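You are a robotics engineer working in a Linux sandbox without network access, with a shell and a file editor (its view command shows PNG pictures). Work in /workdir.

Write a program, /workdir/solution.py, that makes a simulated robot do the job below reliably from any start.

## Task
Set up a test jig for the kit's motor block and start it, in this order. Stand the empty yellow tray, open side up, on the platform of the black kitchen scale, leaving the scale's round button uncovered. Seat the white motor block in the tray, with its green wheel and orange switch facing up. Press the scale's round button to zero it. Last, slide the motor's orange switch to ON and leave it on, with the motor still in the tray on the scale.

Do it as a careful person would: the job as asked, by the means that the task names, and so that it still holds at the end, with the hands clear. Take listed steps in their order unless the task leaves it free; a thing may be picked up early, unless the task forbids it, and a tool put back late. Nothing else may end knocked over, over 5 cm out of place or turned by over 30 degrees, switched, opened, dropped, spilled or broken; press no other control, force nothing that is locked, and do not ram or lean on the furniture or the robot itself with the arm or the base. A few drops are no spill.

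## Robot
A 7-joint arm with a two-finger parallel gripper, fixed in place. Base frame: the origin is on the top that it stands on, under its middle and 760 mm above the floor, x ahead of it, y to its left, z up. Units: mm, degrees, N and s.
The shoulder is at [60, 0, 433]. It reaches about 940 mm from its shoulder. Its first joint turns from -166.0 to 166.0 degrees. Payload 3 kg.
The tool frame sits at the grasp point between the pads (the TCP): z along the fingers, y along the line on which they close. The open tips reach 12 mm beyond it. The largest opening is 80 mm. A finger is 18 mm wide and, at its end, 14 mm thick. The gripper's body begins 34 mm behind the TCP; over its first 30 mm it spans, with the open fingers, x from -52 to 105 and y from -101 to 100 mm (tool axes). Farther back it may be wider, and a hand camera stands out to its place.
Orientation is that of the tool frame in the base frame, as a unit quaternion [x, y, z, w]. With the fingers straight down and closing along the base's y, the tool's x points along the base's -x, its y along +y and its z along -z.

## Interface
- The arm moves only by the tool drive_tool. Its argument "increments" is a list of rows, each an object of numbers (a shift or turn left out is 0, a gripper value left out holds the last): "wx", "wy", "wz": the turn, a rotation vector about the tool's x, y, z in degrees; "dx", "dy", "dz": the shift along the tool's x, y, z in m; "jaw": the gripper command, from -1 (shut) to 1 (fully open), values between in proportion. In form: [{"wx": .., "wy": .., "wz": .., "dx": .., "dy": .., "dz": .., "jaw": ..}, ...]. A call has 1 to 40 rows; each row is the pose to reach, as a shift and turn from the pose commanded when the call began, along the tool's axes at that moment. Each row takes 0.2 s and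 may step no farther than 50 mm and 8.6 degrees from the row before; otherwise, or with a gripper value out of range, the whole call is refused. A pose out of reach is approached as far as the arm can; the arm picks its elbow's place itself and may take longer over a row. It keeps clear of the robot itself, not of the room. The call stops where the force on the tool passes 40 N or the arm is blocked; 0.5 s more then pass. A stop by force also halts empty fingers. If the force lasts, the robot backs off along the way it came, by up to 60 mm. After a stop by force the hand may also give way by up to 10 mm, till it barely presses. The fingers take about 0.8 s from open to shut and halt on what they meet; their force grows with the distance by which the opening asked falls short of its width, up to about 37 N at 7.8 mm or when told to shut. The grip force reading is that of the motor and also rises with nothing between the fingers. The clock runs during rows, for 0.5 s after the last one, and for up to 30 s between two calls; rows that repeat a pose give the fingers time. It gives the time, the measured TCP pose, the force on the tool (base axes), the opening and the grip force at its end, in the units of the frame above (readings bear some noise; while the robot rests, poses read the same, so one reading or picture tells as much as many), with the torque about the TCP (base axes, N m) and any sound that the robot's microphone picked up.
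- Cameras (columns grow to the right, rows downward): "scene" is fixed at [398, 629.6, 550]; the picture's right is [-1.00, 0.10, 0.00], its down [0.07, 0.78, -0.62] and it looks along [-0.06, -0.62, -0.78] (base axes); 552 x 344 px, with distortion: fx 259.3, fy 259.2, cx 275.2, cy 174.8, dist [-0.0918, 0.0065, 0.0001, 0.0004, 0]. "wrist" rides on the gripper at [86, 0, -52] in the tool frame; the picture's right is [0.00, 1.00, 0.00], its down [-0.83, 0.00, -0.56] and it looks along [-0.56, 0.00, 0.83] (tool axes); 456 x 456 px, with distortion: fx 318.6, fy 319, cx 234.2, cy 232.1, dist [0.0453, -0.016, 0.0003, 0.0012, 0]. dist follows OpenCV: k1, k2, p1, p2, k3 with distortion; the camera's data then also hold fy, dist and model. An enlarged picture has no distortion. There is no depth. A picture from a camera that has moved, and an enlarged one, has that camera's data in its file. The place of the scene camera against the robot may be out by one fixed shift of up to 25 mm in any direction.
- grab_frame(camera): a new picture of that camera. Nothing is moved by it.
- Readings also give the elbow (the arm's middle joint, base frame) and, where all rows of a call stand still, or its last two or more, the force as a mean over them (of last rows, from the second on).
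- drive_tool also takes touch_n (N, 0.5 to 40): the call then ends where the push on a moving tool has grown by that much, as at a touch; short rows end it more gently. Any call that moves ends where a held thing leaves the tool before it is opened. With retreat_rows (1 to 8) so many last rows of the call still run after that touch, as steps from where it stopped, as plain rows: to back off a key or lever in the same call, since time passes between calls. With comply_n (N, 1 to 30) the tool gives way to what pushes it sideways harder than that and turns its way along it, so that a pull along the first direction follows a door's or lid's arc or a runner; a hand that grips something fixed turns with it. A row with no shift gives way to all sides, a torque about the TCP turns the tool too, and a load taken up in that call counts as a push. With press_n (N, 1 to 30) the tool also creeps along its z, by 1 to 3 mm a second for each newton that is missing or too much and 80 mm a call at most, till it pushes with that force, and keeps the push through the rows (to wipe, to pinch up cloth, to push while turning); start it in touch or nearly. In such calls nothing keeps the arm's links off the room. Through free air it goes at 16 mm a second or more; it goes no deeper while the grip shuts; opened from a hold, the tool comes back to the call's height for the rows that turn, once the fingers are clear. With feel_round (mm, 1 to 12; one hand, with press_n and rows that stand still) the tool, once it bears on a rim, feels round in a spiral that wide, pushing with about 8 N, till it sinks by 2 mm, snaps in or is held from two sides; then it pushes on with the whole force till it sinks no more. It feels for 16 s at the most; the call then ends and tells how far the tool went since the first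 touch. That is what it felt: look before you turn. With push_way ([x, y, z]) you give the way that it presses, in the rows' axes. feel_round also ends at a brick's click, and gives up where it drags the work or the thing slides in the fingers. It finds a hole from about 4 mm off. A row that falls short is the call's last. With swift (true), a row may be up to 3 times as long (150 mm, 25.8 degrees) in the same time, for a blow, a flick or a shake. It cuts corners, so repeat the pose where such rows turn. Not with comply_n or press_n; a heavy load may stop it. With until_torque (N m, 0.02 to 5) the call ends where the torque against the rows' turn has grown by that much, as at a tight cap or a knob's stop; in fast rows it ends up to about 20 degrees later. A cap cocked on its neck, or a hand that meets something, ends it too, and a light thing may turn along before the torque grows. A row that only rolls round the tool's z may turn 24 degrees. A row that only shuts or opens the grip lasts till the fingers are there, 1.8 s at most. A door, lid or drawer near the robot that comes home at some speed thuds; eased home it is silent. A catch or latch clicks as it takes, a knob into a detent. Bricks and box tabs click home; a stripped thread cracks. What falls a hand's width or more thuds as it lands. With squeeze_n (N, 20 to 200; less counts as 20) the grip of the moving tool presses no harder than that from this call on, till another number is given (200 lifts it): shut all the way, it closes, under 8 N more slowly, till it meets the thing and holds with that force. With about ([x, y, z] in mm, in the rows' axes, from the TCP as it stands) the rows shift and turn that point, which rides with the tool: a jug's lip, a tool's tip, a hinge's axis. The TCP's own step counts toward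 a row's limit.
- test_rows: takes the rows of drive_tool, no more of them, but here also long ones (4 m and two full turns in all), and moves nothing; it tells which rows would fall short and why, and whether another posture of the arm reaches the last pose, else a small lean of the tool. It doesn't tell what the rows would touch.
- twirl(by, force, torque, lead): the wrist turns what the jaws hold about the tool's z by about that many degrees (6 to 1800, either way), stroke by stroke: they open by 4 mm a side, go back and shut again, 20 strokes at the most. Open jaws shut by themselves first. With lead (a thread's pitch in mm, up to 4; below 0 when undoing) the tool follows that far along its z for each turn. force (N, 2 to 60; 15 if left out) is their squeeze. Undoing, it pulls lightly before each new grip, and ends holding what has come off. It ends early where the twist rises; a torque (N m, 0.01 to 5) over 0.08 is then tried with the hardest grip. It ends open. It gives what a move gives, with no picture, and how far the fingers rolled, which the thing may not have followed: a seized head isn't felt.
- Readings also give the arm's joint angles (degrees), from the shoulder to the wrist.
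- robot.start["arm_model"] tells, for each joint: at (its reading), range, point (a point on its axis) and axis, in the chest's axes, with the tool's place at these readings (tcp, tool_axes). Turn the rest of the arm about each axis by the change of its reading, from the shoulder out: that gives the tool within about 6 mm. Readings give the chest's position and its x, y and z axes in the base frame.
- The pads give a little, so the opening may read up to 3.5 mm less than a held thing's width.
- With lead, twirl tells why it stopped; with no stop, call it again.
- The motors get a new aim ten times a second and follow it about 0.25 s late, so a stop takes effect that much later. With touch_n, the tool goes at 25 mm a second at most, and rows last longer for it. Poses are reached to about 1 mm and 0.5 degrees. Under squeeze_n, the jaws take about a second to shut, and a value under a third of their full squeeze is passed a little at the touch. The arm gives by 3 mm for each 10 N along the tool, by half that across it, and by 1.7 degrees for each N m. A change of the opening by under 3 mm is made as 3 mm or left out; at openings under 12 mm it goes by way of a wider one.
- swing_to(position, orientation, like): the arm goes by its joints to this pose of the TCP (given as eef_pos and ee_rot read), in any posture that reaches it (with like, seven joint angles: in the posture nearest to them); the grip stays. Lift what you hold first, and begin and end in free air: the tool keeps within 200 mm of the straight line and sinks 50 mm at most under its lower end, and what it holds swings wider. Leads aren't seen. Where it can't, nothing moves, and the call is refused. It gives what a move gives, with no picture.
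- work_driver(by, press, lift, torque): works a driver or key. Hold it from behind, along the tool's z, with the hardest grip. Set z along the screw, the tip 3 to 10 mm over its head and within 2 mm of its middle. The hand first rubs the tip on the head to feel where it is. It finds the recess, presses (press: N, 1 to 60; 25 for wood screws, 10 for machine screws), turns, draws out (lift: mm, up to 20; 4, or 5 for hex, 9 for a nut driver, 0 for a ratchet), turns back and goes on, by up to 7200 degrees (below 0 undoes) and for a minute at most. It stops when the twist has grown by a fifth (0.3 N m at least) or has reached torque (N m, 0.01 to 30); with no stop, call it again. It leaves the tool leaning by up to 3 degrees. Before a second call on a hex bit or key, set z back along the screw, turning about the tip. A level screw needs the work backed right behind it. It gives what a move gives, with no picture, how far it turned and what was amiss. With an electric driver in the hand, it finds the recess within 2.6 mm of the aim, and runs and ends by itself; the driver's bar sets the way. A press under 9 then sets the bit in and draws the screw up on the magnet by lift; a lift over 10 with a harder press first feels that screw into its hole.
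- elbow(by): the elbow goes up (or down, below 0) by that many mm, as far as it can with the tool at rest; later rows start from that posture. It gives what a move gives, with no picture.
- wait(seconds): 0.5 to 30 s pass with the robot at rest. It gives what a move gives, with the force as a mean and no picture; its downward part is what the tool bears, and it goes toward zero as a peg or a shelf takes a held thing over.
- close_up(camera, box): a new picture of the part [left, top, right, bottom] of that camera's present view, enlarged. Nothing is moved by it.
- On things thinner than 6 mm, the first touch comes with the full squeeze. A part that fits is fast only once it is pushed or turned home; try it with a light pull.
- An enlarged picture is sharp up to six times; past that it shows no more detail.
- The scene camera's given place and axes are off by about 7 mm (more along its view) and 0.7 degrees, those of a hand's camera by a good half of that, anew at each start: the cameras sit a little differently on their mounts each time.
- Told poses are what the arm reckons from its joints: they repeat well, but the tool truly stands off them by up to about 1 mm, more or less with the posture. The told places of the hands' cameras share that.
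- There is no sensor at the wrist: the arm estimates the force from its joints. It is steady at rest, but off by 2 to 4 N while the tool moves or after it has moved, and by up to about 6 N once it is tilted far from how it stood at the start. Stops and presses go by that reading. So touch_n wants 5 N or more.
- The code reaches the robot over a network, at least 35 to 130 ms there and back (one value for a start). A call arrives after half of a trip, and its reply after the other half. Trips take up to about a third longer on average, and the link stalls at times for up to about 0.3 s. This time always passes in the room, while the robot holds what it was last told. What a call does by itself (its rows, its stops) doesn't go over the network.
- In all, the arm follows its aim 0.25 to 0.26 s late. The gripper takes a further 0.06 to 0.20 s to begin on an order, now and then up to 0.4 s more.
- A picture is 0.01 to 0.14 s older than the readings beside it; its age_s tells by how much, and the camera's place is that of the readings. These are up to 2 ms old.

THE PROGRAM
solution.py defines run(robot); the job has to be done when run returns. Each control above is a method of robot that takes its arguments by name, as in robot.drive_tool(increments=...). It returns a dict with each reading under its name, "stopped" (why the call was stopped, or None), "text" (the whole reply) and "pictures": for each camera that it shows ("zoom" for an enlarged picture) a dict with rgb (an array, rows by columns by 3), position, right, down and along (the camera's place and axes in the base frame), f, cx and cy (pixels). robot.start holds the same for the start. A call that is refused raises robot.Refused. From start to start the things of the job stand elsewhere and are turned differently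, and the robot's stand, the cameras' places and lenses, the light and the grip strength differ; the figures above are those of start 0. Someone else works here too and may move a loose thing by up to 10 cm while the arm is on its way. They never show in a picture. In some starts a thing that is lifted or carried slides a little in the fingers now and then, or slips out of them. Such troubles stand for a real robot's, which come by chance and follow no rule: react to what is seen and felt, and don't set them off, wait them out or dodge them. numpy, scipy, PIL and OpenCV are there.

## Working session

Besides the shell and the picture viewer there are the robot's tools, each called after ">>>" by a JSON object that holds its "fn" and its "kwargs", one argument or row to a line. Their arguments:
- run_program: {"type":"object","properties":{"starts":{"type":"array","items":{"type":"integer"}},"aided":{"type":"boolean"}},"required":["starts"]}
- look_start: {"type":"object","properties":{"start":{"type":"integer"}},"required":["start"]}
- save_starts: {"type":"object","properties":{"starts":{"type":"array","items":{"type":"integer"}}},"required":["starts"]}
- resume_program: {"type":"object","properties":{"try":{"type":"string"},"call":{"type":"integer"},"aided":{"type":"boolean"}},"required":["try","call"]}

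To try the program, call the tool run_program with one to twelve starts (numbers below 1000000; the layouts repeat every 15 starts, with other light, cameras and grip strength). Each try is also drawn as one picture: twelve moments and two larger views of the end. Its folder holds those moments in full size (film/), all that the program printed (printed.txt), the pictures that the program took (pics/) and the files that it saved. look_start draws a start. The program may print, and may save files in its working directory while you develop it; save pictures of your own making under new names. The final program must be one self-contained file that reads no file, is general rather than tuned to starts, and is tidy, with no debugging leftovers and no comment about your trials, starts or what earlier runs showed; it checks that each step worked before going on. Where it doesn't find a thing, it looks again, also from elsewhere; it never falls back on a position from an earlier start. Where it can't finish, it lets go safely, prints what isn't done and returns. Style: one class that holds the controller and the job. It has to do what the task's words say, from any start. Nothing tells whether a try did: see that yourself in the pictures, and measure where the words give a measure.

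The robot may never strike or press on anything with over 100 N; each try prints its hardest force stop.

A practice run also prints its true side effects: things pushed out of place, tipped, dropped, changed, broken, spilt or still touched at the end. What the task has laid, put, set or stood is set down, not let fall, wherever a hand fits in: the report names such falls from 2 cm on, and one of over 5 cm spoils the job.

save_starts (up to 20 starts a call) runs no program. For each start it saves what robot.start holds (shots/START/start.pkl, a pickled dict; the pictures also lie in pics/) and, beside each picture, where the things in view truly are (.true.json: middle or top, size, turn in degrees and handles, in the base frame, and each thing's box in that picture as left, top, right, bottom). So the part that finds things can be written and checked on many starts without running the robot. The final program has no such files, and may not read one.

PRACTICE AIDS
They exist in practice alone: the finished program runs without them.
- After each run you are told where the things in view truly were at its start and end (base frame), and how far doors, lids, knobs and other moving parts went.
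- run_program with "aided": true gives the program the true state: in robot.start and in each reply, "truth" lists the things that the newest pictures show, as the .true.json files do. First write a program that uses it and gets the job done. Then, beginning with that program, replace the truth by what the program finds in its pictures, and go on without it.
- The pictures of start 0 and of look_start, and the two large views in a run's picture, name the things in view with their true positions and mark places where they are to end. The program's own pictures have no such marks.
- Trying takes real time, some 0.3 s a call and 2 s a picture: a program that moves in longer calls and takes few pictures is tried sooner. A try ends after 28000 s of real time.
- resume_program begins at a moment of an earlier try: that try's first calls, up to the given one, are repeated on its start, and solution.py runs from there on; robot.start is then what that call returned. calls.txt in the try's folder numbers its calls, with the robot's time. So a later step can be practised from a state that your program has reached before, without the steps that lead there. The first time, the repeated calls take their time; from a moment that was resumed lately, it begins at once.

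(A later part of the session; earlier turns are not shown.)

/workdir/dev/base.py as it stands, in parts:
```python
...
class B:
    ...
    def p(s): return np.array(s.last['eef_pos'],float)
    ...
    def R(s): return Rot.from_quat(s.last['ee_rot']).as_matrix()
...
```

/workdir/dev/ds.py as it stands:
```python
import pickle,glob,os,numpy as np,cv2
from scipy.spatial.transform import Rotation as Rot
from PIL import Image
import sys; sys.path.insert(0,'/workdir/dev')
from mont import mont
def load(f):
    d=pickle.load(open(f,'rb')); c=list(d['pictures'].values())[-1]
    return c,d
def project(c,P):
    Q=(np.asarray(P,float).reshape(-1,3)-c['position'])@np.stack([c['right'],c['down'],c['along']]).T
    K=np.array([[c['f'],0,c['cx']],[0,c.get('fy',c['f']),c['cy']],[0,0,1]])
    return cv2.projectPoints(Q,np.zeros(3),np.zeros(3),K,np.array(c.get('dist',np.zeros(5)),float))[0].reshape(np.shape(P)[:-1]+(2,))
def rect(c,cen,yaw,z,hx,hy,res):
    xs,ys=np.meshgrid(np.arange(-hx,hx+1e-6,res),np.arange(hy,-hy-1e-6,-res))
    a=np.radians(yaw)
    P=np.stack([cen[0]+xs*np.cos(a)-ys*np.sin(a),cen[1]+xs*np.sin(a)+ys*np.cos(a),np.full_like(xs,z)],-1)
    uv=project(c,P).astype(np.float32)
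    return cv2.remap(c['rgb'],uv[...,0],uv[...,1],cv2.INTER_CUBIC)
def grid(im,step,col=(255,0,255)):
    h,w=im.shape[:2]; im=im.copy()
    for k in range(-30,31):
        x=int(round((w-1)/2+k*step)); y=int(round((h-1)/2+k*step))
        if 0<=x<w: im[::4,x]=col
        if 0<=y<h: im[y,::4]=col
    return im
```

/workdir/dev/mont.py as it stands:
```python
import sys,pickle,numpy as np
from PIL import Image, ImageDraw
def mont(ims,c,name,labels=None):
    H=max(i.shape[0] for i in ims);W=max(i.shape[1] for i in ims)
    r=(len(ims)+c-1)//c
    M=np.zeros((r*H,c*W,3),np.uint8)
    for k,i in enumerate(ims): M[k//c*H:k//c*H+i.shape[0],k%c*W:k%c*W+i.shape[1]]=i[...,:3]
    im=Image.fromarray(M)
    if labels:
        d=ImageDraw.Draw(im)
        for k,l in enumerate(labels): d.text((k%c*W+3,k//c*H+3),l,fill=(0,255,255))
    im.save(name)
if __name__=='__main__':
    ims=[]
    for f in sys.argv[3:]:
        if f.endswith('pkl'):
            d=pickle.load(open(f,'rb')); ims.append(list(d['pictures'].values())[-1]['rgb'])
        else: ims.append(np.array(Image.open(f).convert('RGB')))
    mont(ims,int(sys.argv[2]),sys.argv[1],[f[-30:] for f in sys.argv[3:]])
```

View /tmp/a.png

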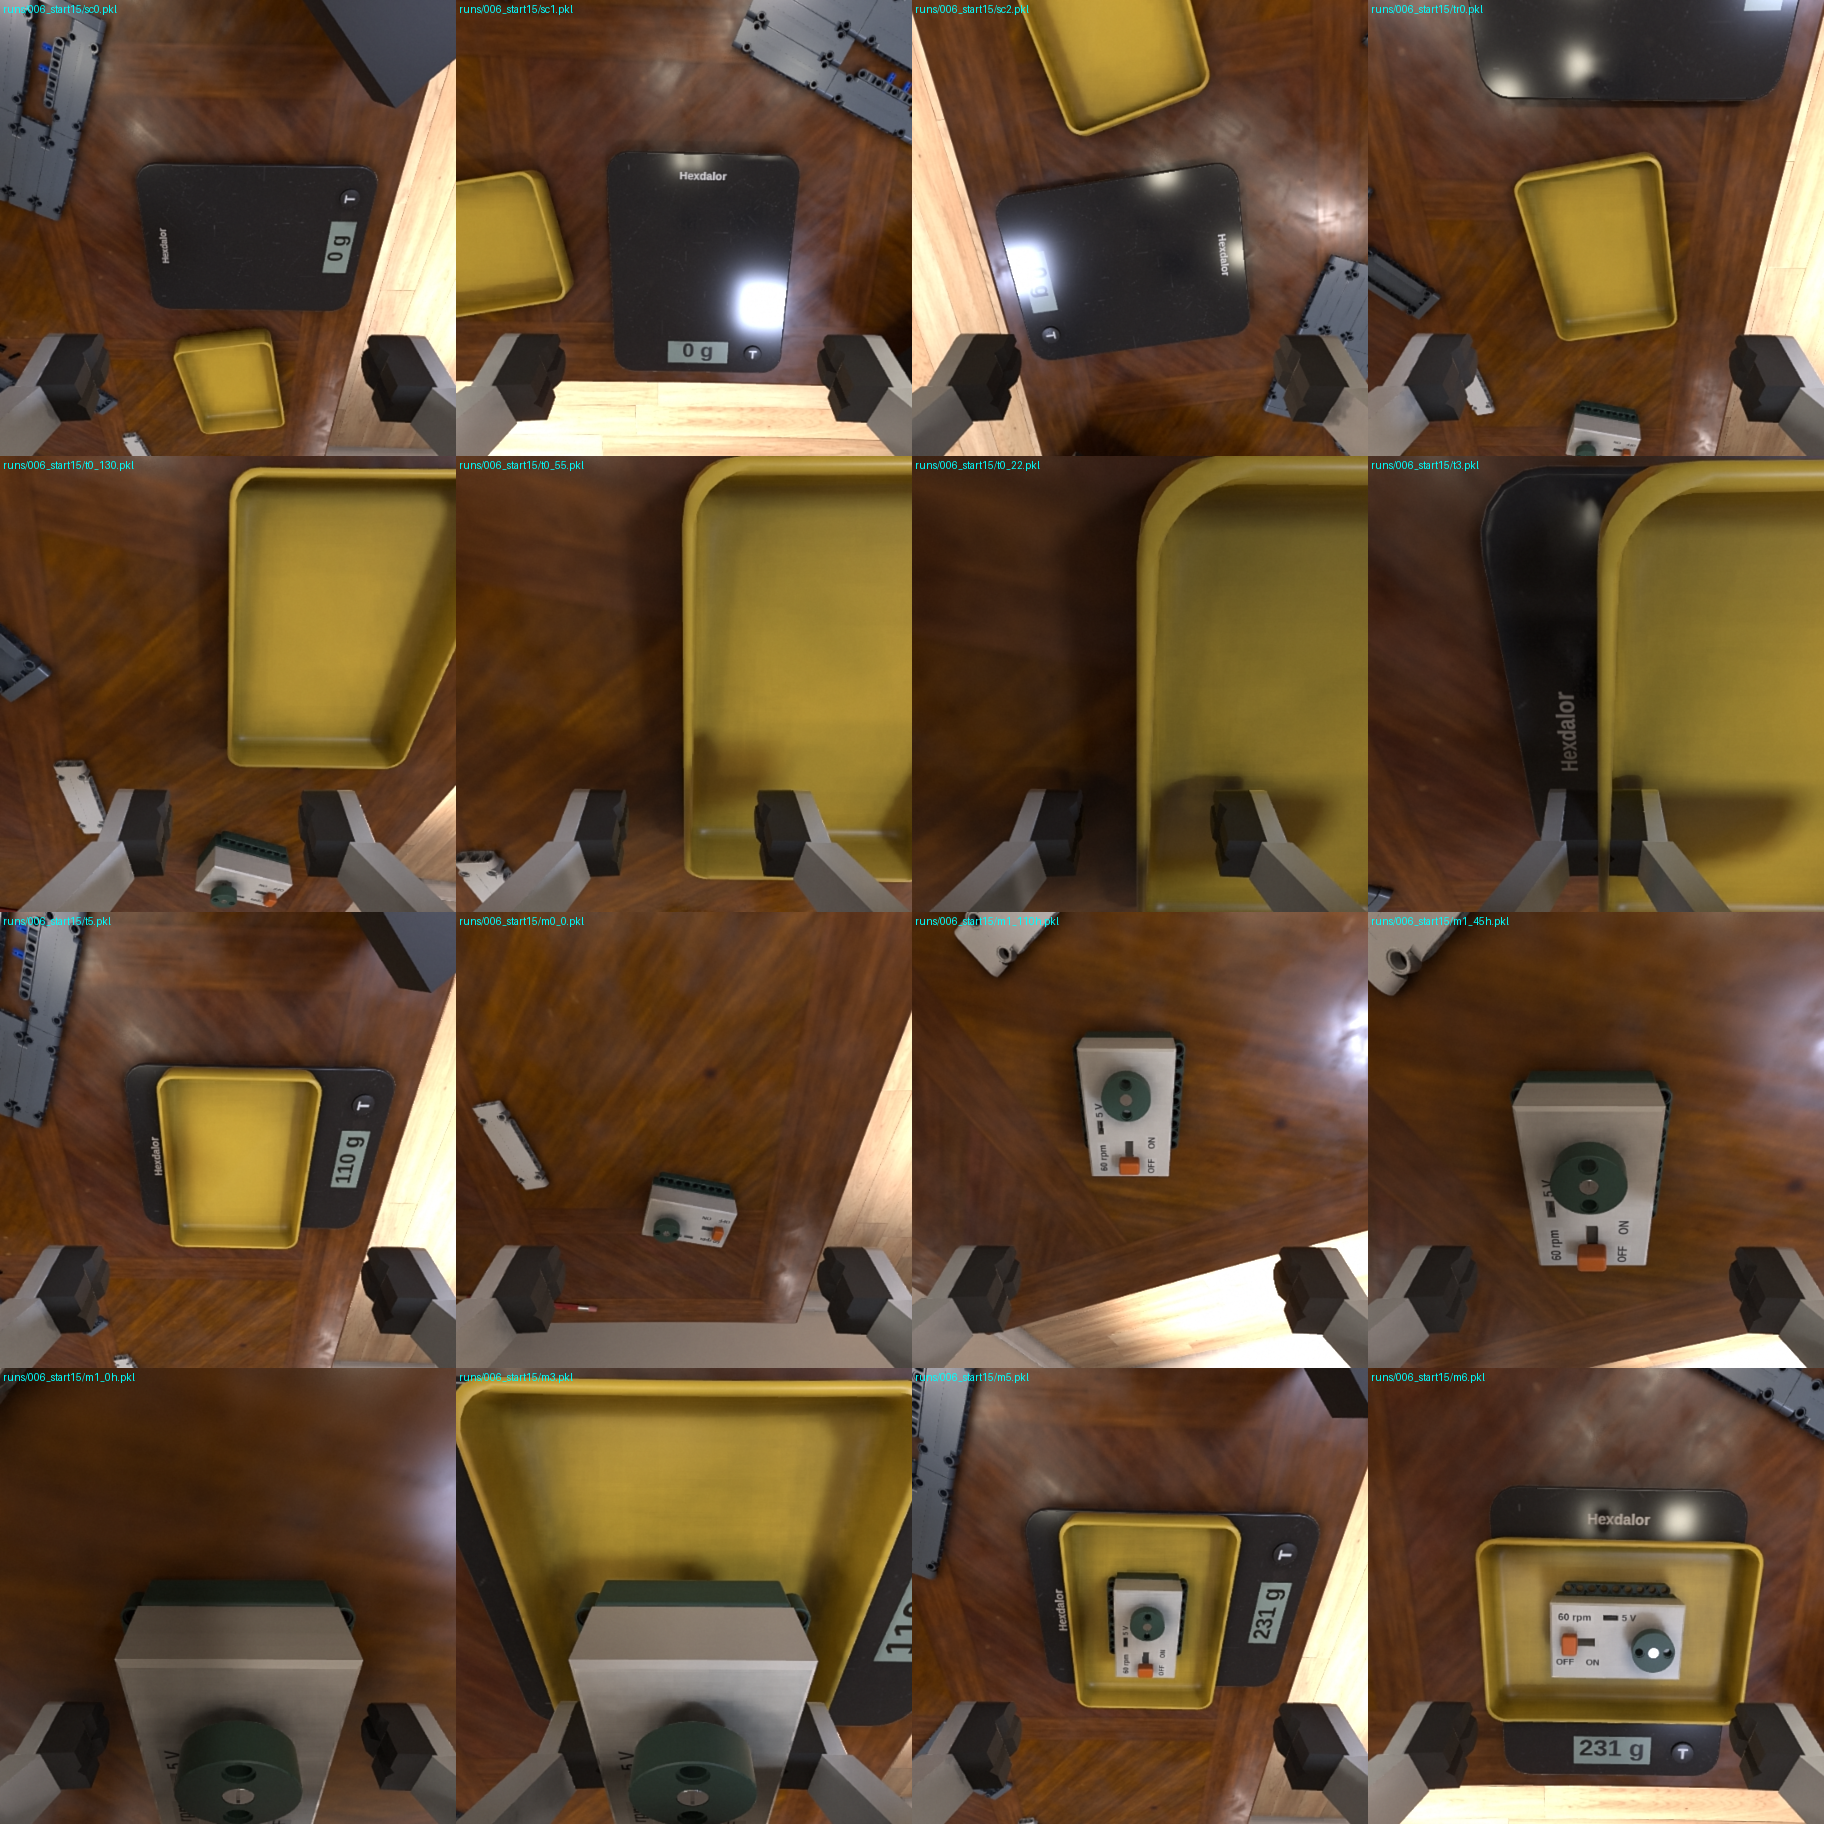

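```bash
cd /workdir; python3 dev/mont.py /tmp/a.png 4 runs/006_start{17,18,20,21,22,23,24,25,26,27,28}/sc0.pkl runs/006_start{17,22,24,27,28}/m0_0.pkl;  python3 dev/mont.py /tmp/b.png 3 shots/{0,1,2,3,4,5,6,7,8,9,10,11,12,13,14}/pics/000_scene.png
```

```text
(no output)
```

View /tmp/a.png

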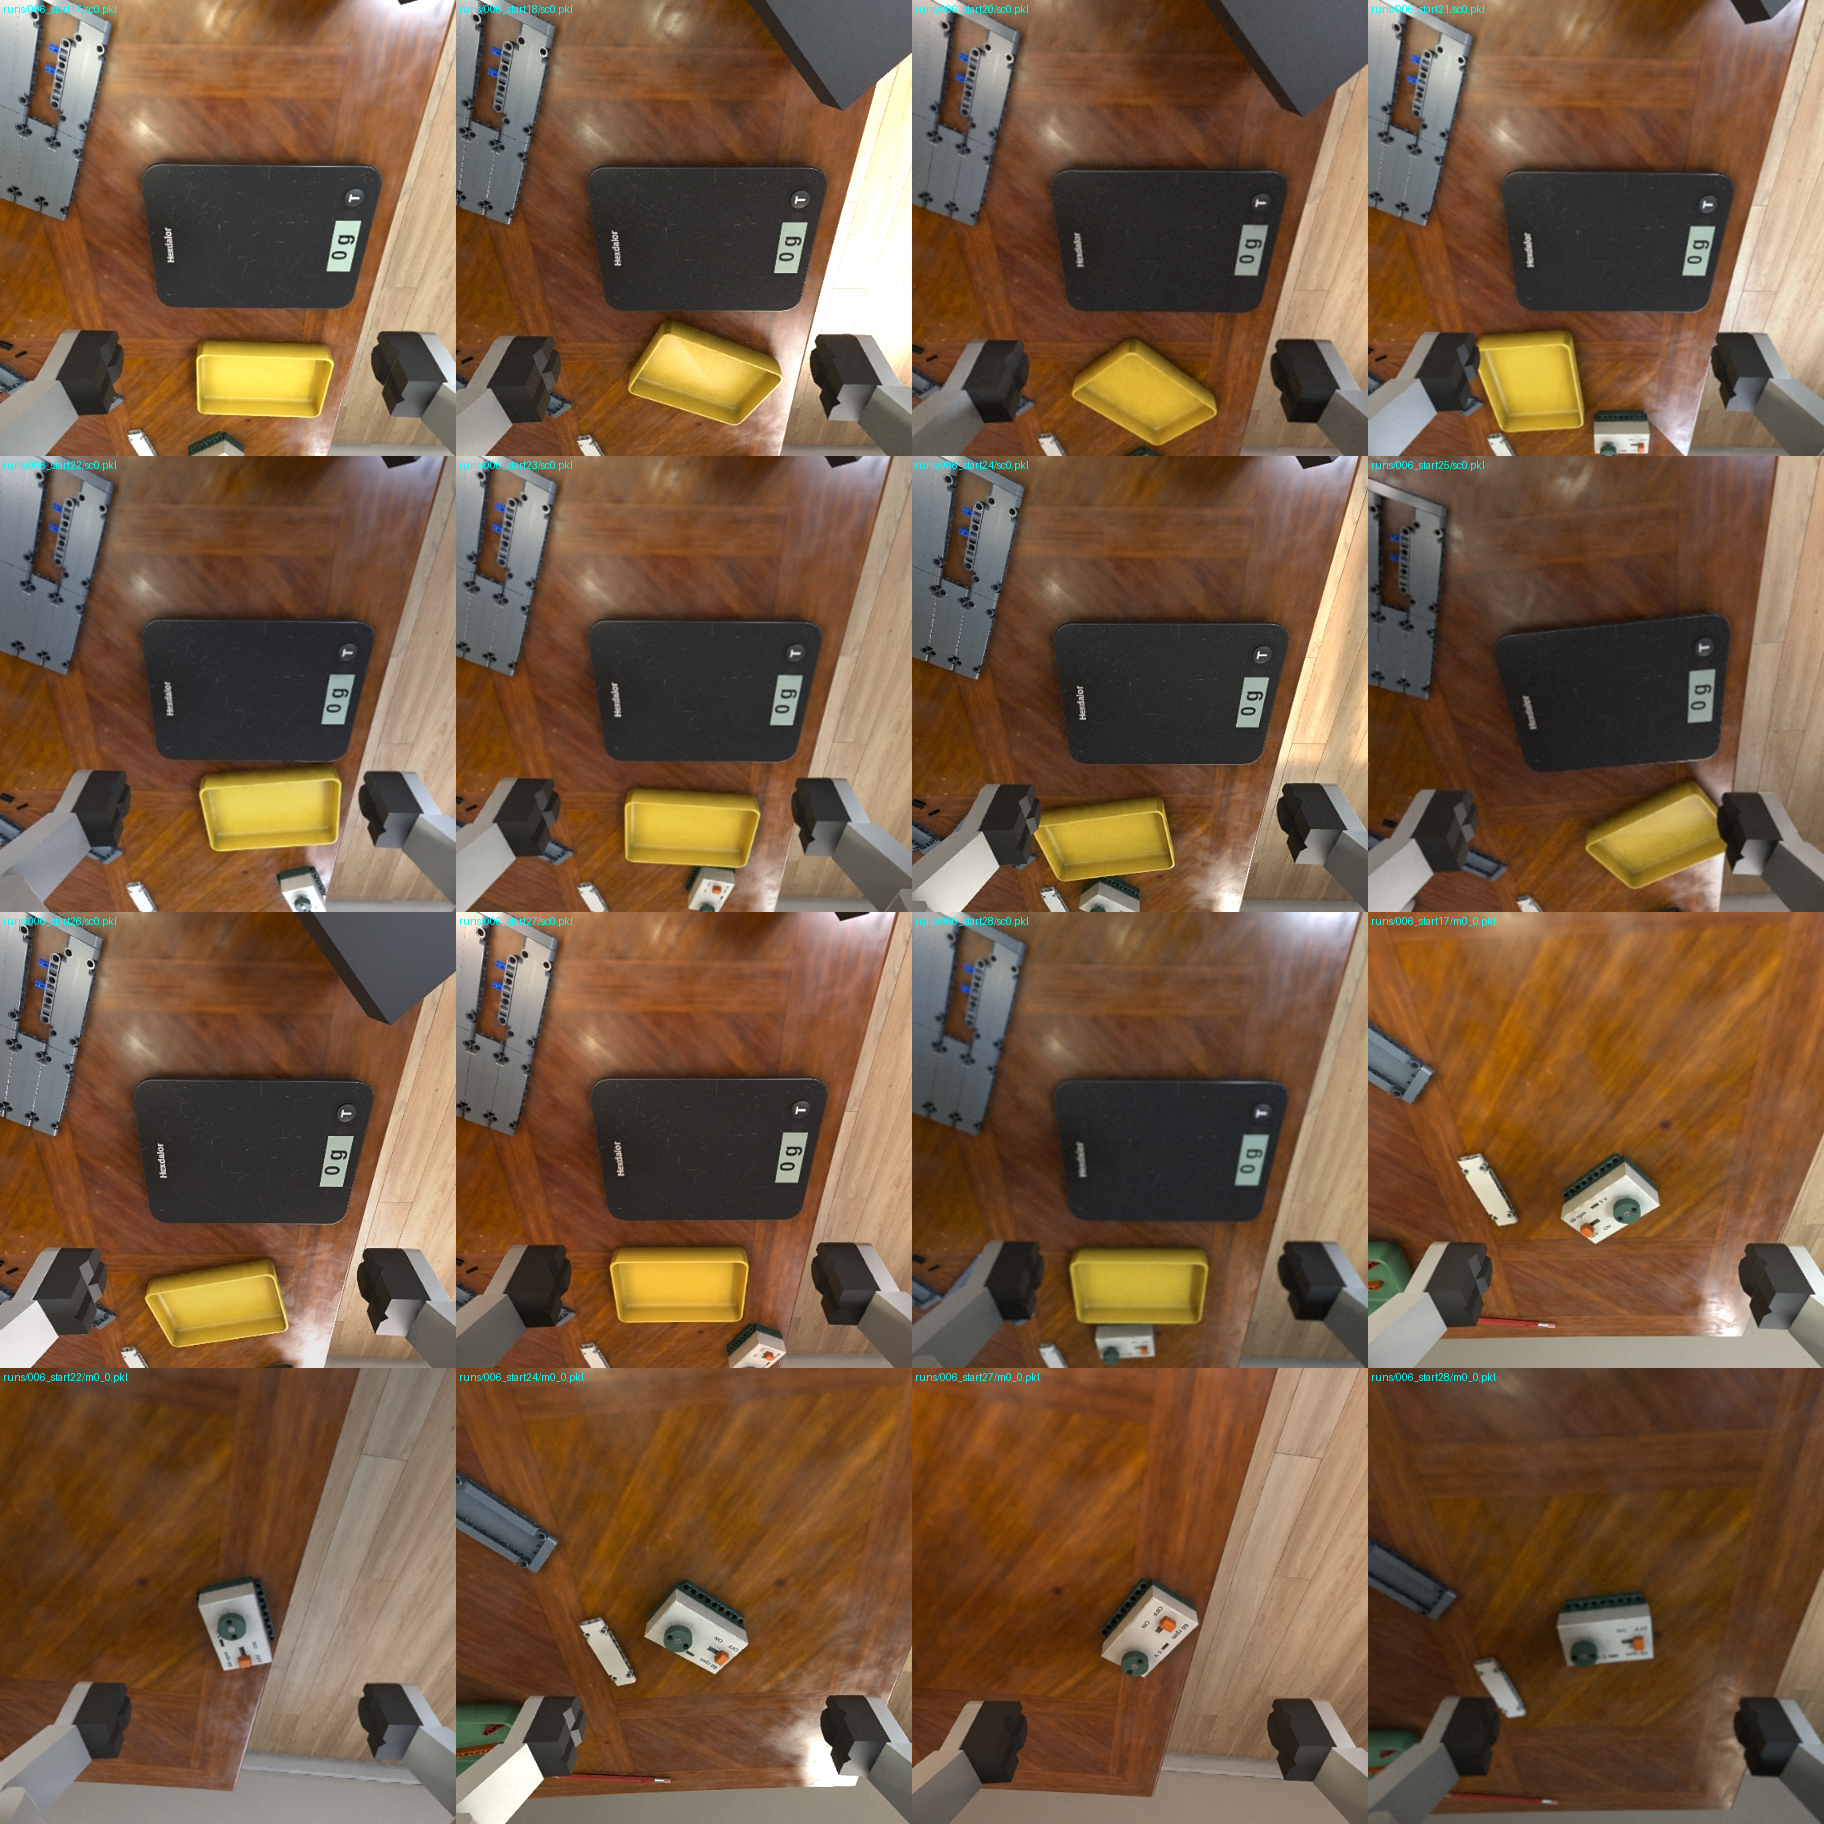

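View /tmp/b.png

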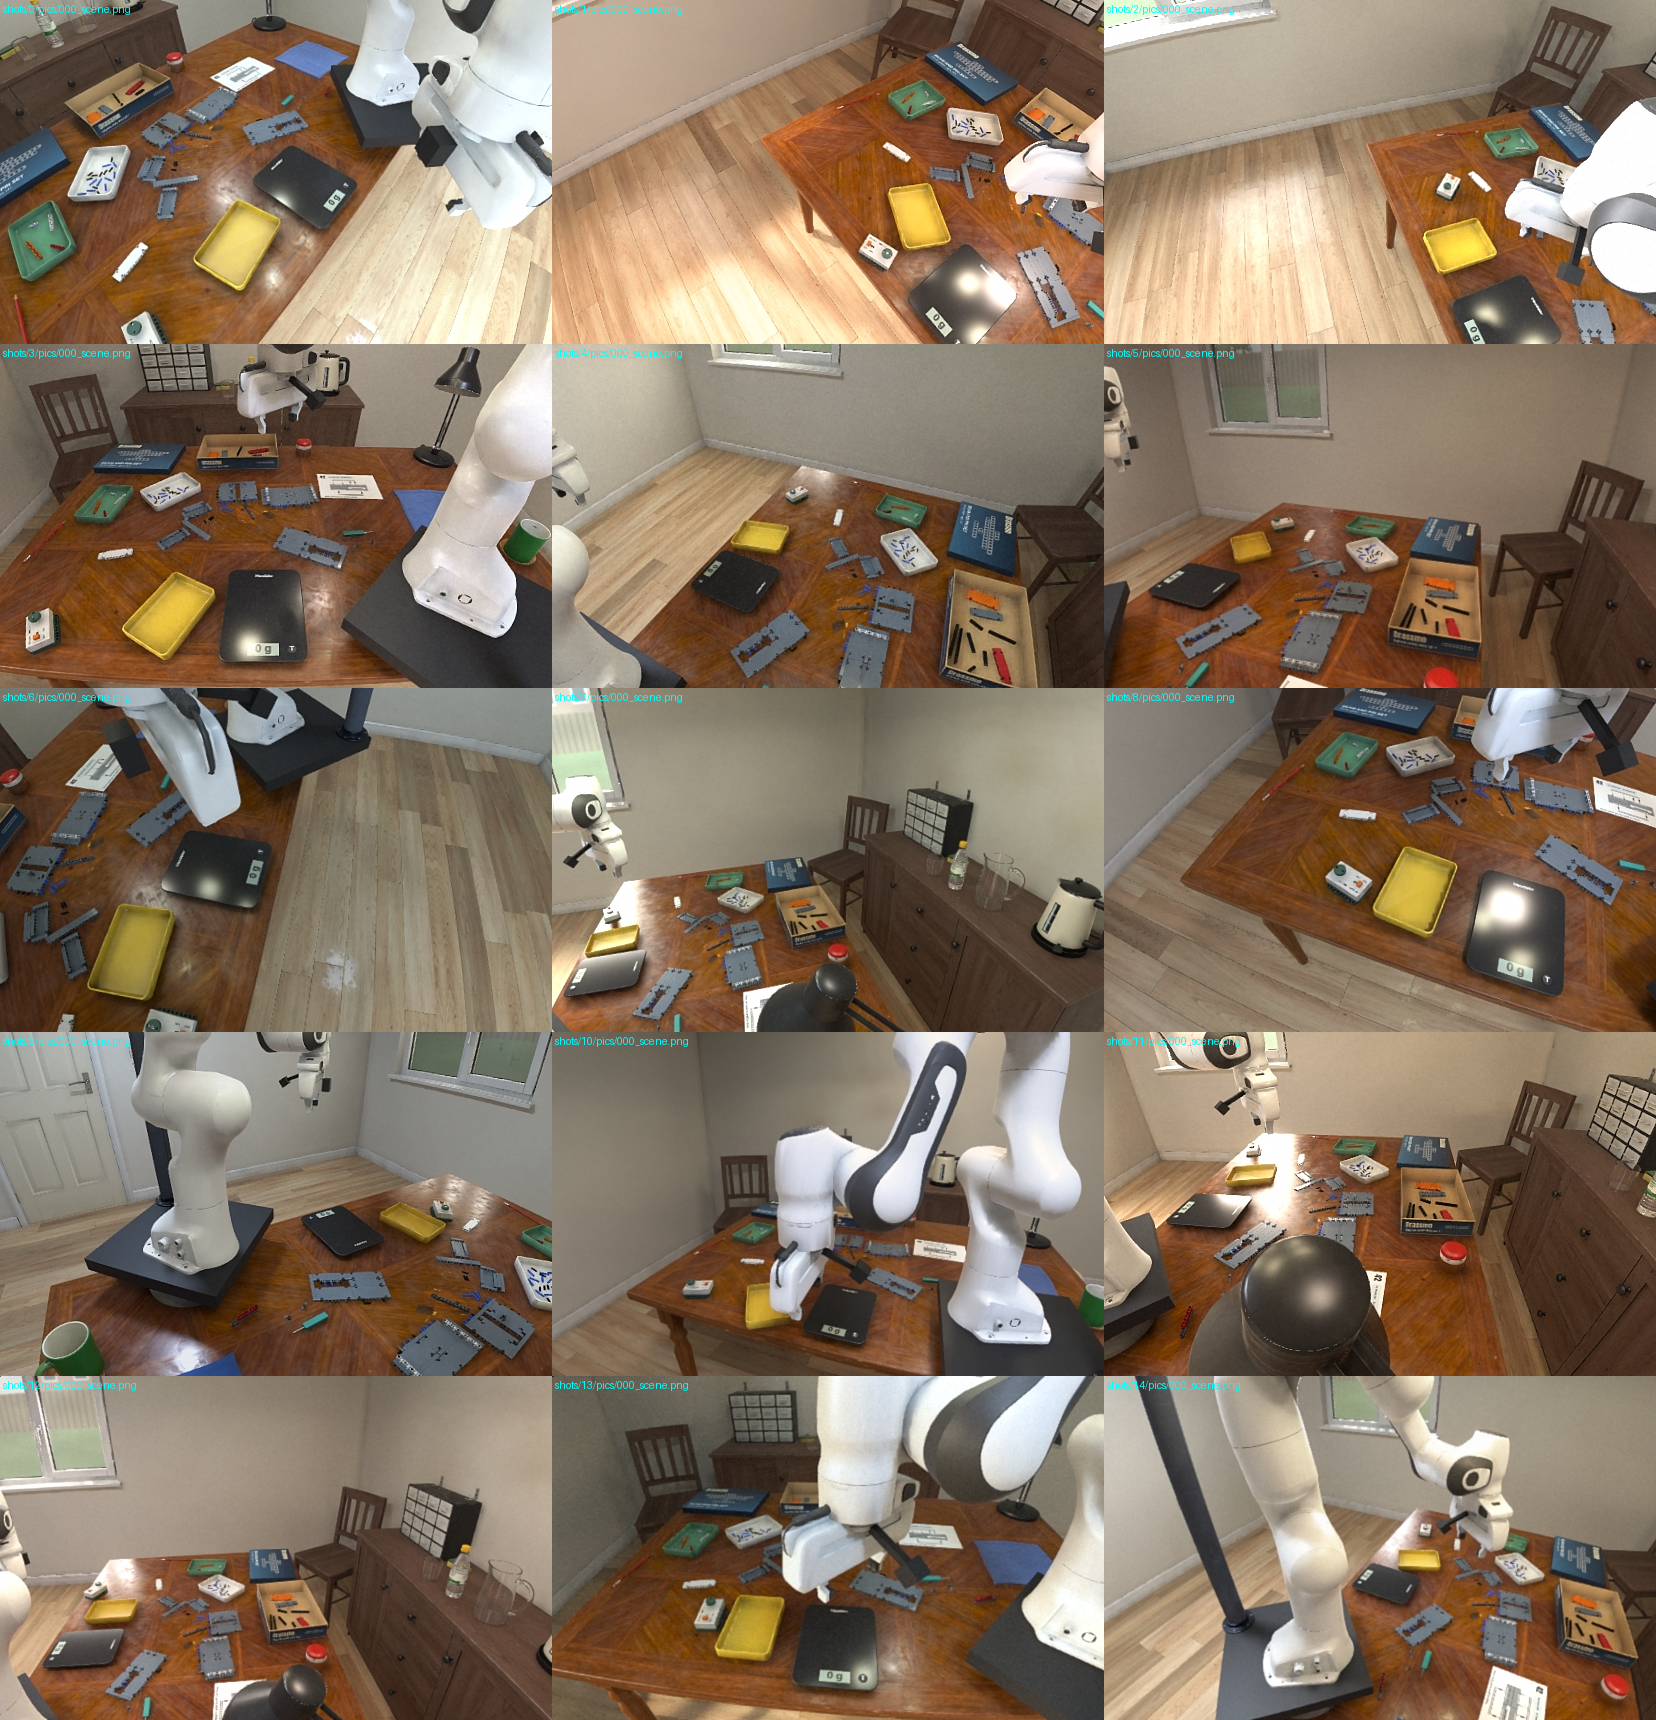

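```bash
cd /workdir; cat > /tmp/col.py <<'E'
import sys; sys.path.insert(0,'dev')
from ds import *
np.set_printoptions(linewidth=200)
def samp(c,t,pts):
    a=np.radians(t['yaw']); R=np.array([[np.cos(a),-np.sin(a),0],[np.sin(a),np.cos(a),0],[0,0,1]])
    o=np.array(t['centre'],float); o[2]=t['foot_top_z'][0]
    uv=project(c,np.array(pts,float)@R.T+o).round().astype(int).clip(0,455)
    return np.median(c['rgb'][uv[:,1],uv[:,0]],0).astype(int)
for s in (15,17,18,20,21,22,23,24,25,26,27,28):
    c,d=load(f'runs/006_start{s}/sc0.pkl'); T=d['alltruth']; sc=T['kitchen scale']
    out=[samp(c,sc,[(x,y,18) for x in(-40,0,40) for y in (-30,0,30)]),samp(c,sc,[(x,y,18) for x in(-24,-20,20,24) for y in (-90,-82)]),samp(c,sc,[(x,140,0) for x in(-40,0,40)]),samp(c,T['spares tray'],[(x,y,28) for x in(-40,0,40) for y in (-40,0,40)])]
    try:
        c,d=load(f'runs/006_start{s}/m0_0.pkl'); m=d['alltruth']['kit motor']
        out+=[samp(c,m,[(x,y,32) for x in(-5,0,-35) for y in (-19,-8,8)]),samp(c,m,[(20+x,y,46) for x in(-6,6) for y in (-6,6)]),samp(c,m,[(-28+x,y,40) for x in(-1,1) for y in (-2,2)]),samp(c,m,[(x,y,0) for x in(-80,80) for y in (-70,70)])]
    except Exception as e: pass
    print(s,*out)
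import pickle
for s in range(15):
    d=pickle.load(open(f'shots/{s}/start.pkl','rb')); p=d['eef_pos']; print(s,p,round(np.hypot(p[0]-60,p[1])),round(np.degrees(np.arctan2(p[1],p[0]-60))),d['ee_rot'],d['joint angles'])
E
python3 /tmp/col.py; for s in 15 17 21 22 23 24 27 28; do echo $s; grep '   H' runs/006_start$s/printed.txt | awk '{$1="";$2="";$3=""; print}' | sed 's/ t .*//' | uniq | tr '\n' '|' | cut -c1-700; echo; done
```

```text
15 [37 34 35] [129 141 136] [75 43 25] [172 137  48] [149 142 139] [41 53 45] [139  71  34] [69 38 21]
17 [54 54 55] [204 232 214] [122  70  44] [254 227  82] [221 218 200] [150 166 150] [119  73  36] [133  79  37]
18 [48 47 45] [188 205 184] [104  60  35] [210 171  52] [224 219 207] [104 119 107] [209 145 116] [128  82  53]
20 [40 37 38] [150 160 149] [96 52 31] [206 164  49] [160 137 116] [46 61 51] [151  72  21] [91 49 24]
21 [47 46 47] [179 198 186] [108  62  39] [211 178  66] [209 209 201] [65 87 76] [196 182 172] [116  66  25]
22 [42 43 46] [146 167 165] [102  57  39] [234 204  96] [144 147 149] [120 122 123] [107  70  49] [109  67  26]
23 [44 44 45] [160 176 166] [106  62  35] [216 180  58] [169 154 146] [121  96  81] [206 199 186] [120  70  29]
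24 [42 43 41] [162 181 167] [88 50 27] [188 159  49] [191 192 180] [86 96 82] [220 167 130] [118  73  35]
25 [34 33 34] [148 162 152] [77 42 23] [178 146  45] [175 166 156] [ 91 103  91] [193 106  58] [118  67  37]
26 [48 46 45] [177 192 177] [113  65  38] [219 181  57] [235 230 224] [114 130 118] [244 166 125] [139  81  45]
27 [47 43 42] [178 187 168] [112  60  32] [237 183  55] [192 179 165] [63 79 64] [201 100  43] [121  70  34]
28 [37 38 40] [147 172 165] [77 45 28] [195 167  55] [157 158 153] [62 66 55] [143  89  67] [89 54 16]
0 [161.0, 458.2, 267.3] 469 78 [-0.001, 1.0, 0.001, 0.0] [77.4, 2.5, 0.2, 143.2, 0.0, 34.2, 77.5]
1 [454.5, 327.0, 338.2] 512 40 [0.0, 1.0, 0.0, 0.0] [39.4, 0.9, 0.2, 132.2, 0.0, 46.9, 39.7]
2 [401.0, 331.3, 278.7] 475 44 [0.0, 1.0, 0.0, 0.0] [44.0, 2.0, 0.1, 141.7, 0.0, 36.4, 44.1]
3 [467.6, 50.7, 317.4] 411 7 [0.0, 1.0, 0.0, 0.0] [4.7, -13.2, 2.5, 152.1, 0.9, 41.2, 6.4]
4 [302.1, 302.8, 324.2] 388 51 [0.0, 1.0, 0.0, 0.0] [48.7, -18.2, 2.8, 155.8, 1.3, 42.4, 50.4]
5 [153.0, 533.5, 337.1] 542 80 [0.0, 1.0, 0.0, 0.0] [79.5, 5.6, 0.6, 126.4, -0.1, 48.1, 80.2]
6 [352.2, 398.7, 331.7] 494 54 [-0.001, 1.0, 0.0, 0.0] [52.5, -1.2, 1.2, 136.1, 0.1, 45.2, 53.6]
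7 [456.6, 324.5, 321.7] 512 39 [0.0, 1.0, 0.0, 0.0] [39.0, 2.6, 0.3, 133.0, 0.0, 44.4, 39.3]
8 [463.3, 314.3, 293.4] 511 38 [0.0, 1.0, 0.0, 0.0] [37.0, 5.4, 0.9, 134.3, -0.1, 40.3, 38.0]
9 [184.0, 494.3, 332.2] 510 76 [0.0, 1.0, 0.0, 0.0] [74.5, 1.1, 1.4, 133.1, -0.1, 45.8, 76.0]
10 [405.8, 223.1, 243.9] 412 33 [0.001, 1.0, 0.0, 0.0] [31.0, -2.1, 1.8, 154.2, 0.2, 27.8, 32.8]
11 [488.1, 168.6, 270.0] 460 21 [0.0, 1.0, 0.0, 0.0] [20.6, 0.9, 0.9, 144.8, 0.0, 34.4, 21.5]
12 [233.1, 421.7, 264.1] 456 68 [0.0, 1.0, 0.0, 0.0] [67.7, 1.1, 0.0, 145.7, 0.0, 33.2, 67.7]
13 [290.0, 386.9, 277.0] 450 59 [0.0, 1.0, 0.0, 0.0] [58.0, -1.5, 1.3, 146.5, 0.1, 35.1, 59.2]
14 [481.7, 58.4, 307.1] 426 8 [0.0, 1.0, 0.0, 0.0] [5.6, -9.3, 2.4, 149.9, 0.6, 39.4, 7.5]
15
   [-0. 57.8 7.6] tilt 0 yaw 180 [0.0, 28.0]|   [ 0.2 58.2 7.5] tilt 0 yaw -180 [38.0, 66.0]|   [ 0.8 58.1 8.2] tilt 0 yaw -180 [38.0, 67.0]|   [ 0.8 58.1 8.2] tilt 0 yaw -180 [38.0, 66.0]|   [ 0.3 58. 7.8] tilt 0 yaw -180 [18.0, 46.0]|   [0.5 0.4 9.4] tilt 0 yaw 0 [0.0, 32.0]|   [ 0.1 -0.1 8.8] tilt 0 yaw 0 [61.0, 94.0]|   [ 0.3 -0.1 9.8] tilt 0 yaw 0 [59.0, 91.0]|   [1.1 0.4 9.6] tilt 0 yaw 0 [22.0, 55.0]|

17
   [ -0. -58.6 7.9] tilt 0 yaw 180 [0.0, 28.0]|   [ -0.1 -58.7 8.5] tilt 0 yaw 180 [37.0, 66.0]|   [ 0.6 -59.4 8.5] tilt 0 yaw 180 [37.0, 66.0]|   [ 0.4 -58.3 8.1] tilt 0 yaw 180 [37.0, 66.0]|   [ -0.3 -59. 8.1] tilt 0 yaw 180 [38.0, 67.0]|   [ 0.4 -58.8 8. ] tilt 0 yaw -180 [18.0, 46.0]|   [ 6.8 -0.1 10.5] tilt 0 yaw 180 [0.0, 32.0]|   [ 7.3 0.4 10.4] tilt 0 yaw -180 [17.0, 50.0]|   [-1.1 0.4 8.5] tilt 0 yaw 0 [0.0, 32.0]|   [-1.1 -0. 8.5] tilt 0 yaw -1 [62.0, 95.0]|   [-0.7 -0.6 8.6] tilt 0 yaw 0 [60.0, 92.0]|   [-0.9 0.5 8.5] tilt 0 yaw 0 [22.0, 54.0]|

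21
   [-0.8 59.1 8. ] tilt 0 yaw 0 [0.0, 28.0]|   [-0.6 59.3 8. ] tilt 1 yaw 0 [37.0, 67.0]|   [-0.2 58.6 8.5] tilt 0 yaw 0 [38.0, 67.0]|   [-0.2 59.2 7.9] tilt 0 yaw 0 [18.0, 46.0]|   [-0.2 0.7 8.4] tilt 0 yaw 0 [0.0, 32.0]|   [-0.4 0.4 8.5] tilt 0 yaw 0 [63.0, 95.0]|   [ 0.5 -0.3 8.8] tilt 0 yaw 0 [58.0, 91.0]|   [-0.5 0.4 8.2] tilt 0 yaw 0 [22.0, 54.0]|

22
   [ 0.6 58.1 7.3] tilt 0 yaw -180 [0.0, 28.0]|   [-0.2 58.2 7.5] tilt 0 yaw 180 [39.0, 67.0]|   [-0.9 57.7 7. ] tilt 0 yaw -180 [38.0, 67.0]|   [-0.2 58.4 8. ] tilt 0 yaw -180 [38.0, 66.0]|   [-0.6 58.3 7.8] tilt 0 yaw 180 [18.0, 46.0]|   [0.2 0.4 8.9] tilt 0 yaw -180 [0.0, 32.0]|   [-0.7 0.2 8.5] tilt 1 yaw 180 [15.0, 47.0]|   [-0.7 -0.8 8.5] tilt 0 yaw 0 [0.0, 32.0]|   [-1.1 -0.4 8.2] tilt 0 yaw 1 [63.0, 95.0]|   [-0.5 -0.5 9.3] tilt 0 yaw 0 [60.0, 93.0]|   [-0.7 -0.9 9.1] tilt 0 yaw 0 [22.0, 54.0]|

23
   [ -0.6 -58.7 7.4] tilt 0 yaw -180 [0.0, 28.0]|   [ -0.8 -58.9 7.3] tilt 1 yaw -180 [38.0, 68.0]|   [ -0.6 -57.8 7. ] tilt 0 yaw 180 [37.0, 66.0]|   [ -0.6 -57.8 7. ] tilt 1 yaw 180 [37.0, 66.0]|   [ -0.5 -58.5 7.2] tilt 0 yaw -180 [18.0, 46.0]|   [ 0.1 -0. 9.7] tilt 0 yaw -180 [0.0, 32.0]|   [-0.3 5.6 70.3] tilt 0 yaw 178 [0.0, 32.0]|   [-324.9 44. 70.5] tilt 0 yaw 163 [0.0, 32.0]|   [-324.9 45.2 23.9] tilt 0 yaw 163 [0.0, 32.0]|

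24
   [ 0.7 58.3 7.7] tilt 0 yaw 0 [0.0, 28.0]|   [ 1.2 58.1 8. ] tilt 0 yaw 0 [37.0, 66.0]|   [ 0.9 58.5 7.7] tilt 1 yaw 0 [36.0, 67.0]|   [ 0.9 58.5 8.7] tilt 1 yaw 0 [36.0, 67.0]|   [ 0.6 58.5 8.1] tilt 0 yaw 0 [18.0, 46.0]|   [-0.6 0.2 8.7] tilt 0 yaw -180 [0.0, 32.0]|   [-0.3 0.6 8.1] tilt 0 yaw -180 [15.0, 48.0]|   [ 0.3 -0.1 8.3] tilt 0 yaw 0 [0.0, 32.0]|   [-0.2 -0.6 7.8] tilt 0 yaw -1 [63.0, 95.0]|   [-0.2 -0.6 8.7] tilt 0 yaw 0 [61.0, 93.0]|   [0.1 0.3 8.4] tilt 0 yaw 0 [22.0, 54.0]|

27
   [ 0.6 -57.9 8.2] tilt 0 yaw 0 [0.0, 28.0]|   [ 1. -58.1 7.9] tilt 0 yaw 0 [37.0, 66.0]|   [ 0. -59.4 8.2] tilt 0 yaw 0 [37.0, 66.0]|   [ 0.3 -58.6 7.7] tilt 0 yaw 0 [18.0, 46.0]|   [ 0.5 -0.4 9.5] tilt 0 yaw 180 [0.0, 32.0]|   [-0.1 -0.2 9.8] tilt 0 yaw 180 [61.0, 94.0]|   [-0.5 -0.3 8.8] tilt 0 yaw 180 [59.0, 92.0]|   [-0.4 -0.7 9.2] tilt 0 yaw 180 [22.0, 54.0]|

28
   [ -0.3 -57.9 8.3] tilt 0 yaw 0 [0.0, 28.0]|   [ -0.3 -57.9 8.2] tilt 0 yaw 0 [38.0, 67.0]|   [ 0.2 -58.4 8. ] tilt 0 yaw 0 [37.0, 66.0]|   [ 0.1 -58.7 8. ] tilt 0 yaw 0 [18.0, 46.0]|   [-1.1 -0.1 8.3] tilt 0 yaw 0 [0.0, 33.0]|   [-0.4 0.2 7.5] tilt 1 yaw 0 [62.0, 95.0]|   [-0.2 -0. 7.7] tilt 1 yaw 0 [60.0, 93.0]|   [-0.2 0.2 8. ] tilt 0 yaw 0 [22.0, 54.0]|
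```

```bash
cd /workdir; for s in 18 25 20 15; do echo $s; grep '^go' runs/006_start$s/printed.txt | head -7 | sed -E 's/ F .* q / q /' | cut -c1-170; done; python3 - <<'E'
import sys; sys.path.insert(0,'dev')
from ds import *
ims=[]
for f,box in (('runs/006_start24/sc0.pkl',(125,150,275,300)),('runs/006_start24/sc0.pkl',(250,150,400,300)),('runs/006_start24/m6.pkl',(140,170,340,370)),('runs/006_start24/m0_0.pkl',(170,190,310,330)),('runs/006_start17/m0_0.pkl',(170,220,310,360)),('runs/006_start24/tr0.pkl',(110,110,360,360))):
    c,d=load(f); ims.append(cv2.resize(c['rgb'][box[1]:box[3],box[0]:box[2]],(500,500),interpolation=cv2.INTER_CUBIC))
mont(ims,3,'/tmp/a.png')
E
```

```text
18
go [247.  191.5 234.6] -> [246.8, 191.4, 234.0] ang 0.2 q [3.8, -32.7, 56.4, 173.7, 45.3, 40.7, -30.0] None []
go [339.3 241.3 224.6] -> [340.2, 241.4, 225.2] ang 0.5 q [-29.3, -16.6, 80.0, 161.2, -9.3, 24.0, -77.2] None []
go [342.3 281.4 224.6] -> [341.1, 281.1, 224.5] ang 0.5 q [-60.8, -6.2, 97.3, 164.7, -43.3, -8.3, -134.3] None []
go [388.3 362.6 212.1] -> [389.4, 362.5, 212.1] ang 0.7 q [-72.3, -31.3, 121.0, 130.3, 36.6, 49.4, -25.1] None []
go [487.2 429.6 130. ] -> [486.3, 430.0, 129.0] ang 0.5 q [-100.9, -45.3, 146.3, 110.4, 41.1, 37.2, -89.4] None []
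go [487.2 429.6  55. ] -> [487.7, 430.1, 56.4] ang 0.3 q [-99.9, -57.3, 146.0, 104.6, 53.3, 35.7, -95.6] None []
go [487.2 429.6  22. ] -> [486.9, 429.2, 20.9] ang 0.5 q [-99.6, -63.0, 146.0, 101.4, 59.5, 35.5, -98.2] None []
25
go [310.5 -28.  234.6] -> [310.7, -27.4, 233.8] ang 0.3 q [-58.3, -53.4, 73.6, 173.7, 65.6, 59.2, -42.5] None []
go [406.5 -70.1 224.6] -> [406.6, -70.3, 225.6] ang 0.2 q [-80.2, -40.1, 92.5, 161.7, 44.1, 30.7, -114.0] None []
go [439.9 -47.9 224.6] -> [440.3, -47.8, 224.6] ang 0.6 q [-80.3, -4.0, 80.1, 169.6, 15.7, -8.2, -179.1] None []
go [550.4  18.5 212.1] -> [550.7, 18.2, 212.0] ang 0.5 q [-108.5, -45.4, 109.9, 128.1, 52.0, 59.6, -35.1] None []
go [666.4  49.5 130. ] -> [665.6, 50.0, 130.3] ang 0.4 q [-135.7, -48.8, 139.8, 109.4, 48.5, 40.4, -145.8] None []
go [666.4  49.5  55. ] -> [666.9, 49.3, 55.5] ang 0.3 q [-135.2, -61.4, 139.7, 103.2, 61.0, 40.6, -151.1] None []
go [666.4  49.5  22. ] -> [665.7, 50.1, 21.0] ang 0.4 q [-134.9, -67.0, 139.8, 100.1, 66.1, 40.2, -153.3] None []
20
go [247.  191.5 234.6] -> [246.3, 192.0, 234.7] ang 0.3 q [87.3, -32.6, -55.8, 173.7, -44.4, 40.8, 29.3] None []
go [339.3 241.3 224.6] -> [340.6, 240.6, 225.7] ang 0.3 q [114.8, -9.5, -72.6, 157.5, -53.7, 37.1, -46.1] None []
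go [342.3 281.4 224.6] -> [342.2, 281.0, 224.5] ang 0.4 q [132.5, -13.9, -101.7, 156.8, -89.9, 10.9, -100.1] None []
go [432.1 375.7 212.1] -> [431.7, 375.4, 211.5] ang 0.4 q [162.5, -46.8, -114.2, 120.6, -49.8, 60.9, 33.3] None []
go [536. 423. 130.] -> [536.8, 422.9, 130.4] ang 0.3 q [163.7, -82.1, -107.4, 99.5, -84.9, 71.9, -8.9] None []
go [536. 423.  55.] -> [536.1, 423.3, 56.0] ang 0.1 q [163.7, -95.4, -106.8, 95.1, -97.0, 73.7, -9.4] None []
go [536.1 423.3 130. ] -> [535.8, 422.8, 128.7] ang 0.1 q [162.8, -84.6, -105.8, 99.8, -87.2, 73.4, -8.5] None []
15
go [247.  191.5 234.6] -> [246.9, 191.9, 234.5] ang 0.4 q [87.3, -32.3, -55.8, 173.6, -44.5, 40.7, 29.9] None []
go [339.3 241.3 224.6] -> [339.6, 241.3, 224.8] ang 0.5 q [115.5, -9.8, -73.4, 157.6, -53.7, 36.9, -46.6] None []
go [342.3 281.4 224.6] -> [342.3, 281.7, 223.9] ang 0.3 q [133.3, -13.8, -102.3, 156.7, -89.8, 11.0, -99.8] None []
go [416.3 362.5 212.1] -> [416.4, 362.5, 212.5] ang 0.4 q [160.0, -44.3, -113.0, 124.9, -49.3, 59.0, 33.6] None []
go [510.3 378.1 130. ] -> [510.1, 378.0, 129.7] ang 0.5 q [162.0, -64.8, -118.7, 111.2, -72.7, 56.2, 24.9] None []
go [510.3 378.1  55. ] -> [511.1, 378.5, 55.7] ang 0.5 q [162.8, -76.8, -120.8, 106.2, -84.7, 56.7, 28.1] None []
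go [510.3 378.1  22. ] -> [510.6, 378.4, 21.6] ang 0.3 q [163.7, -81.7, -122.0, 103.0, -88.3, 57.1, 27.6] None []
```

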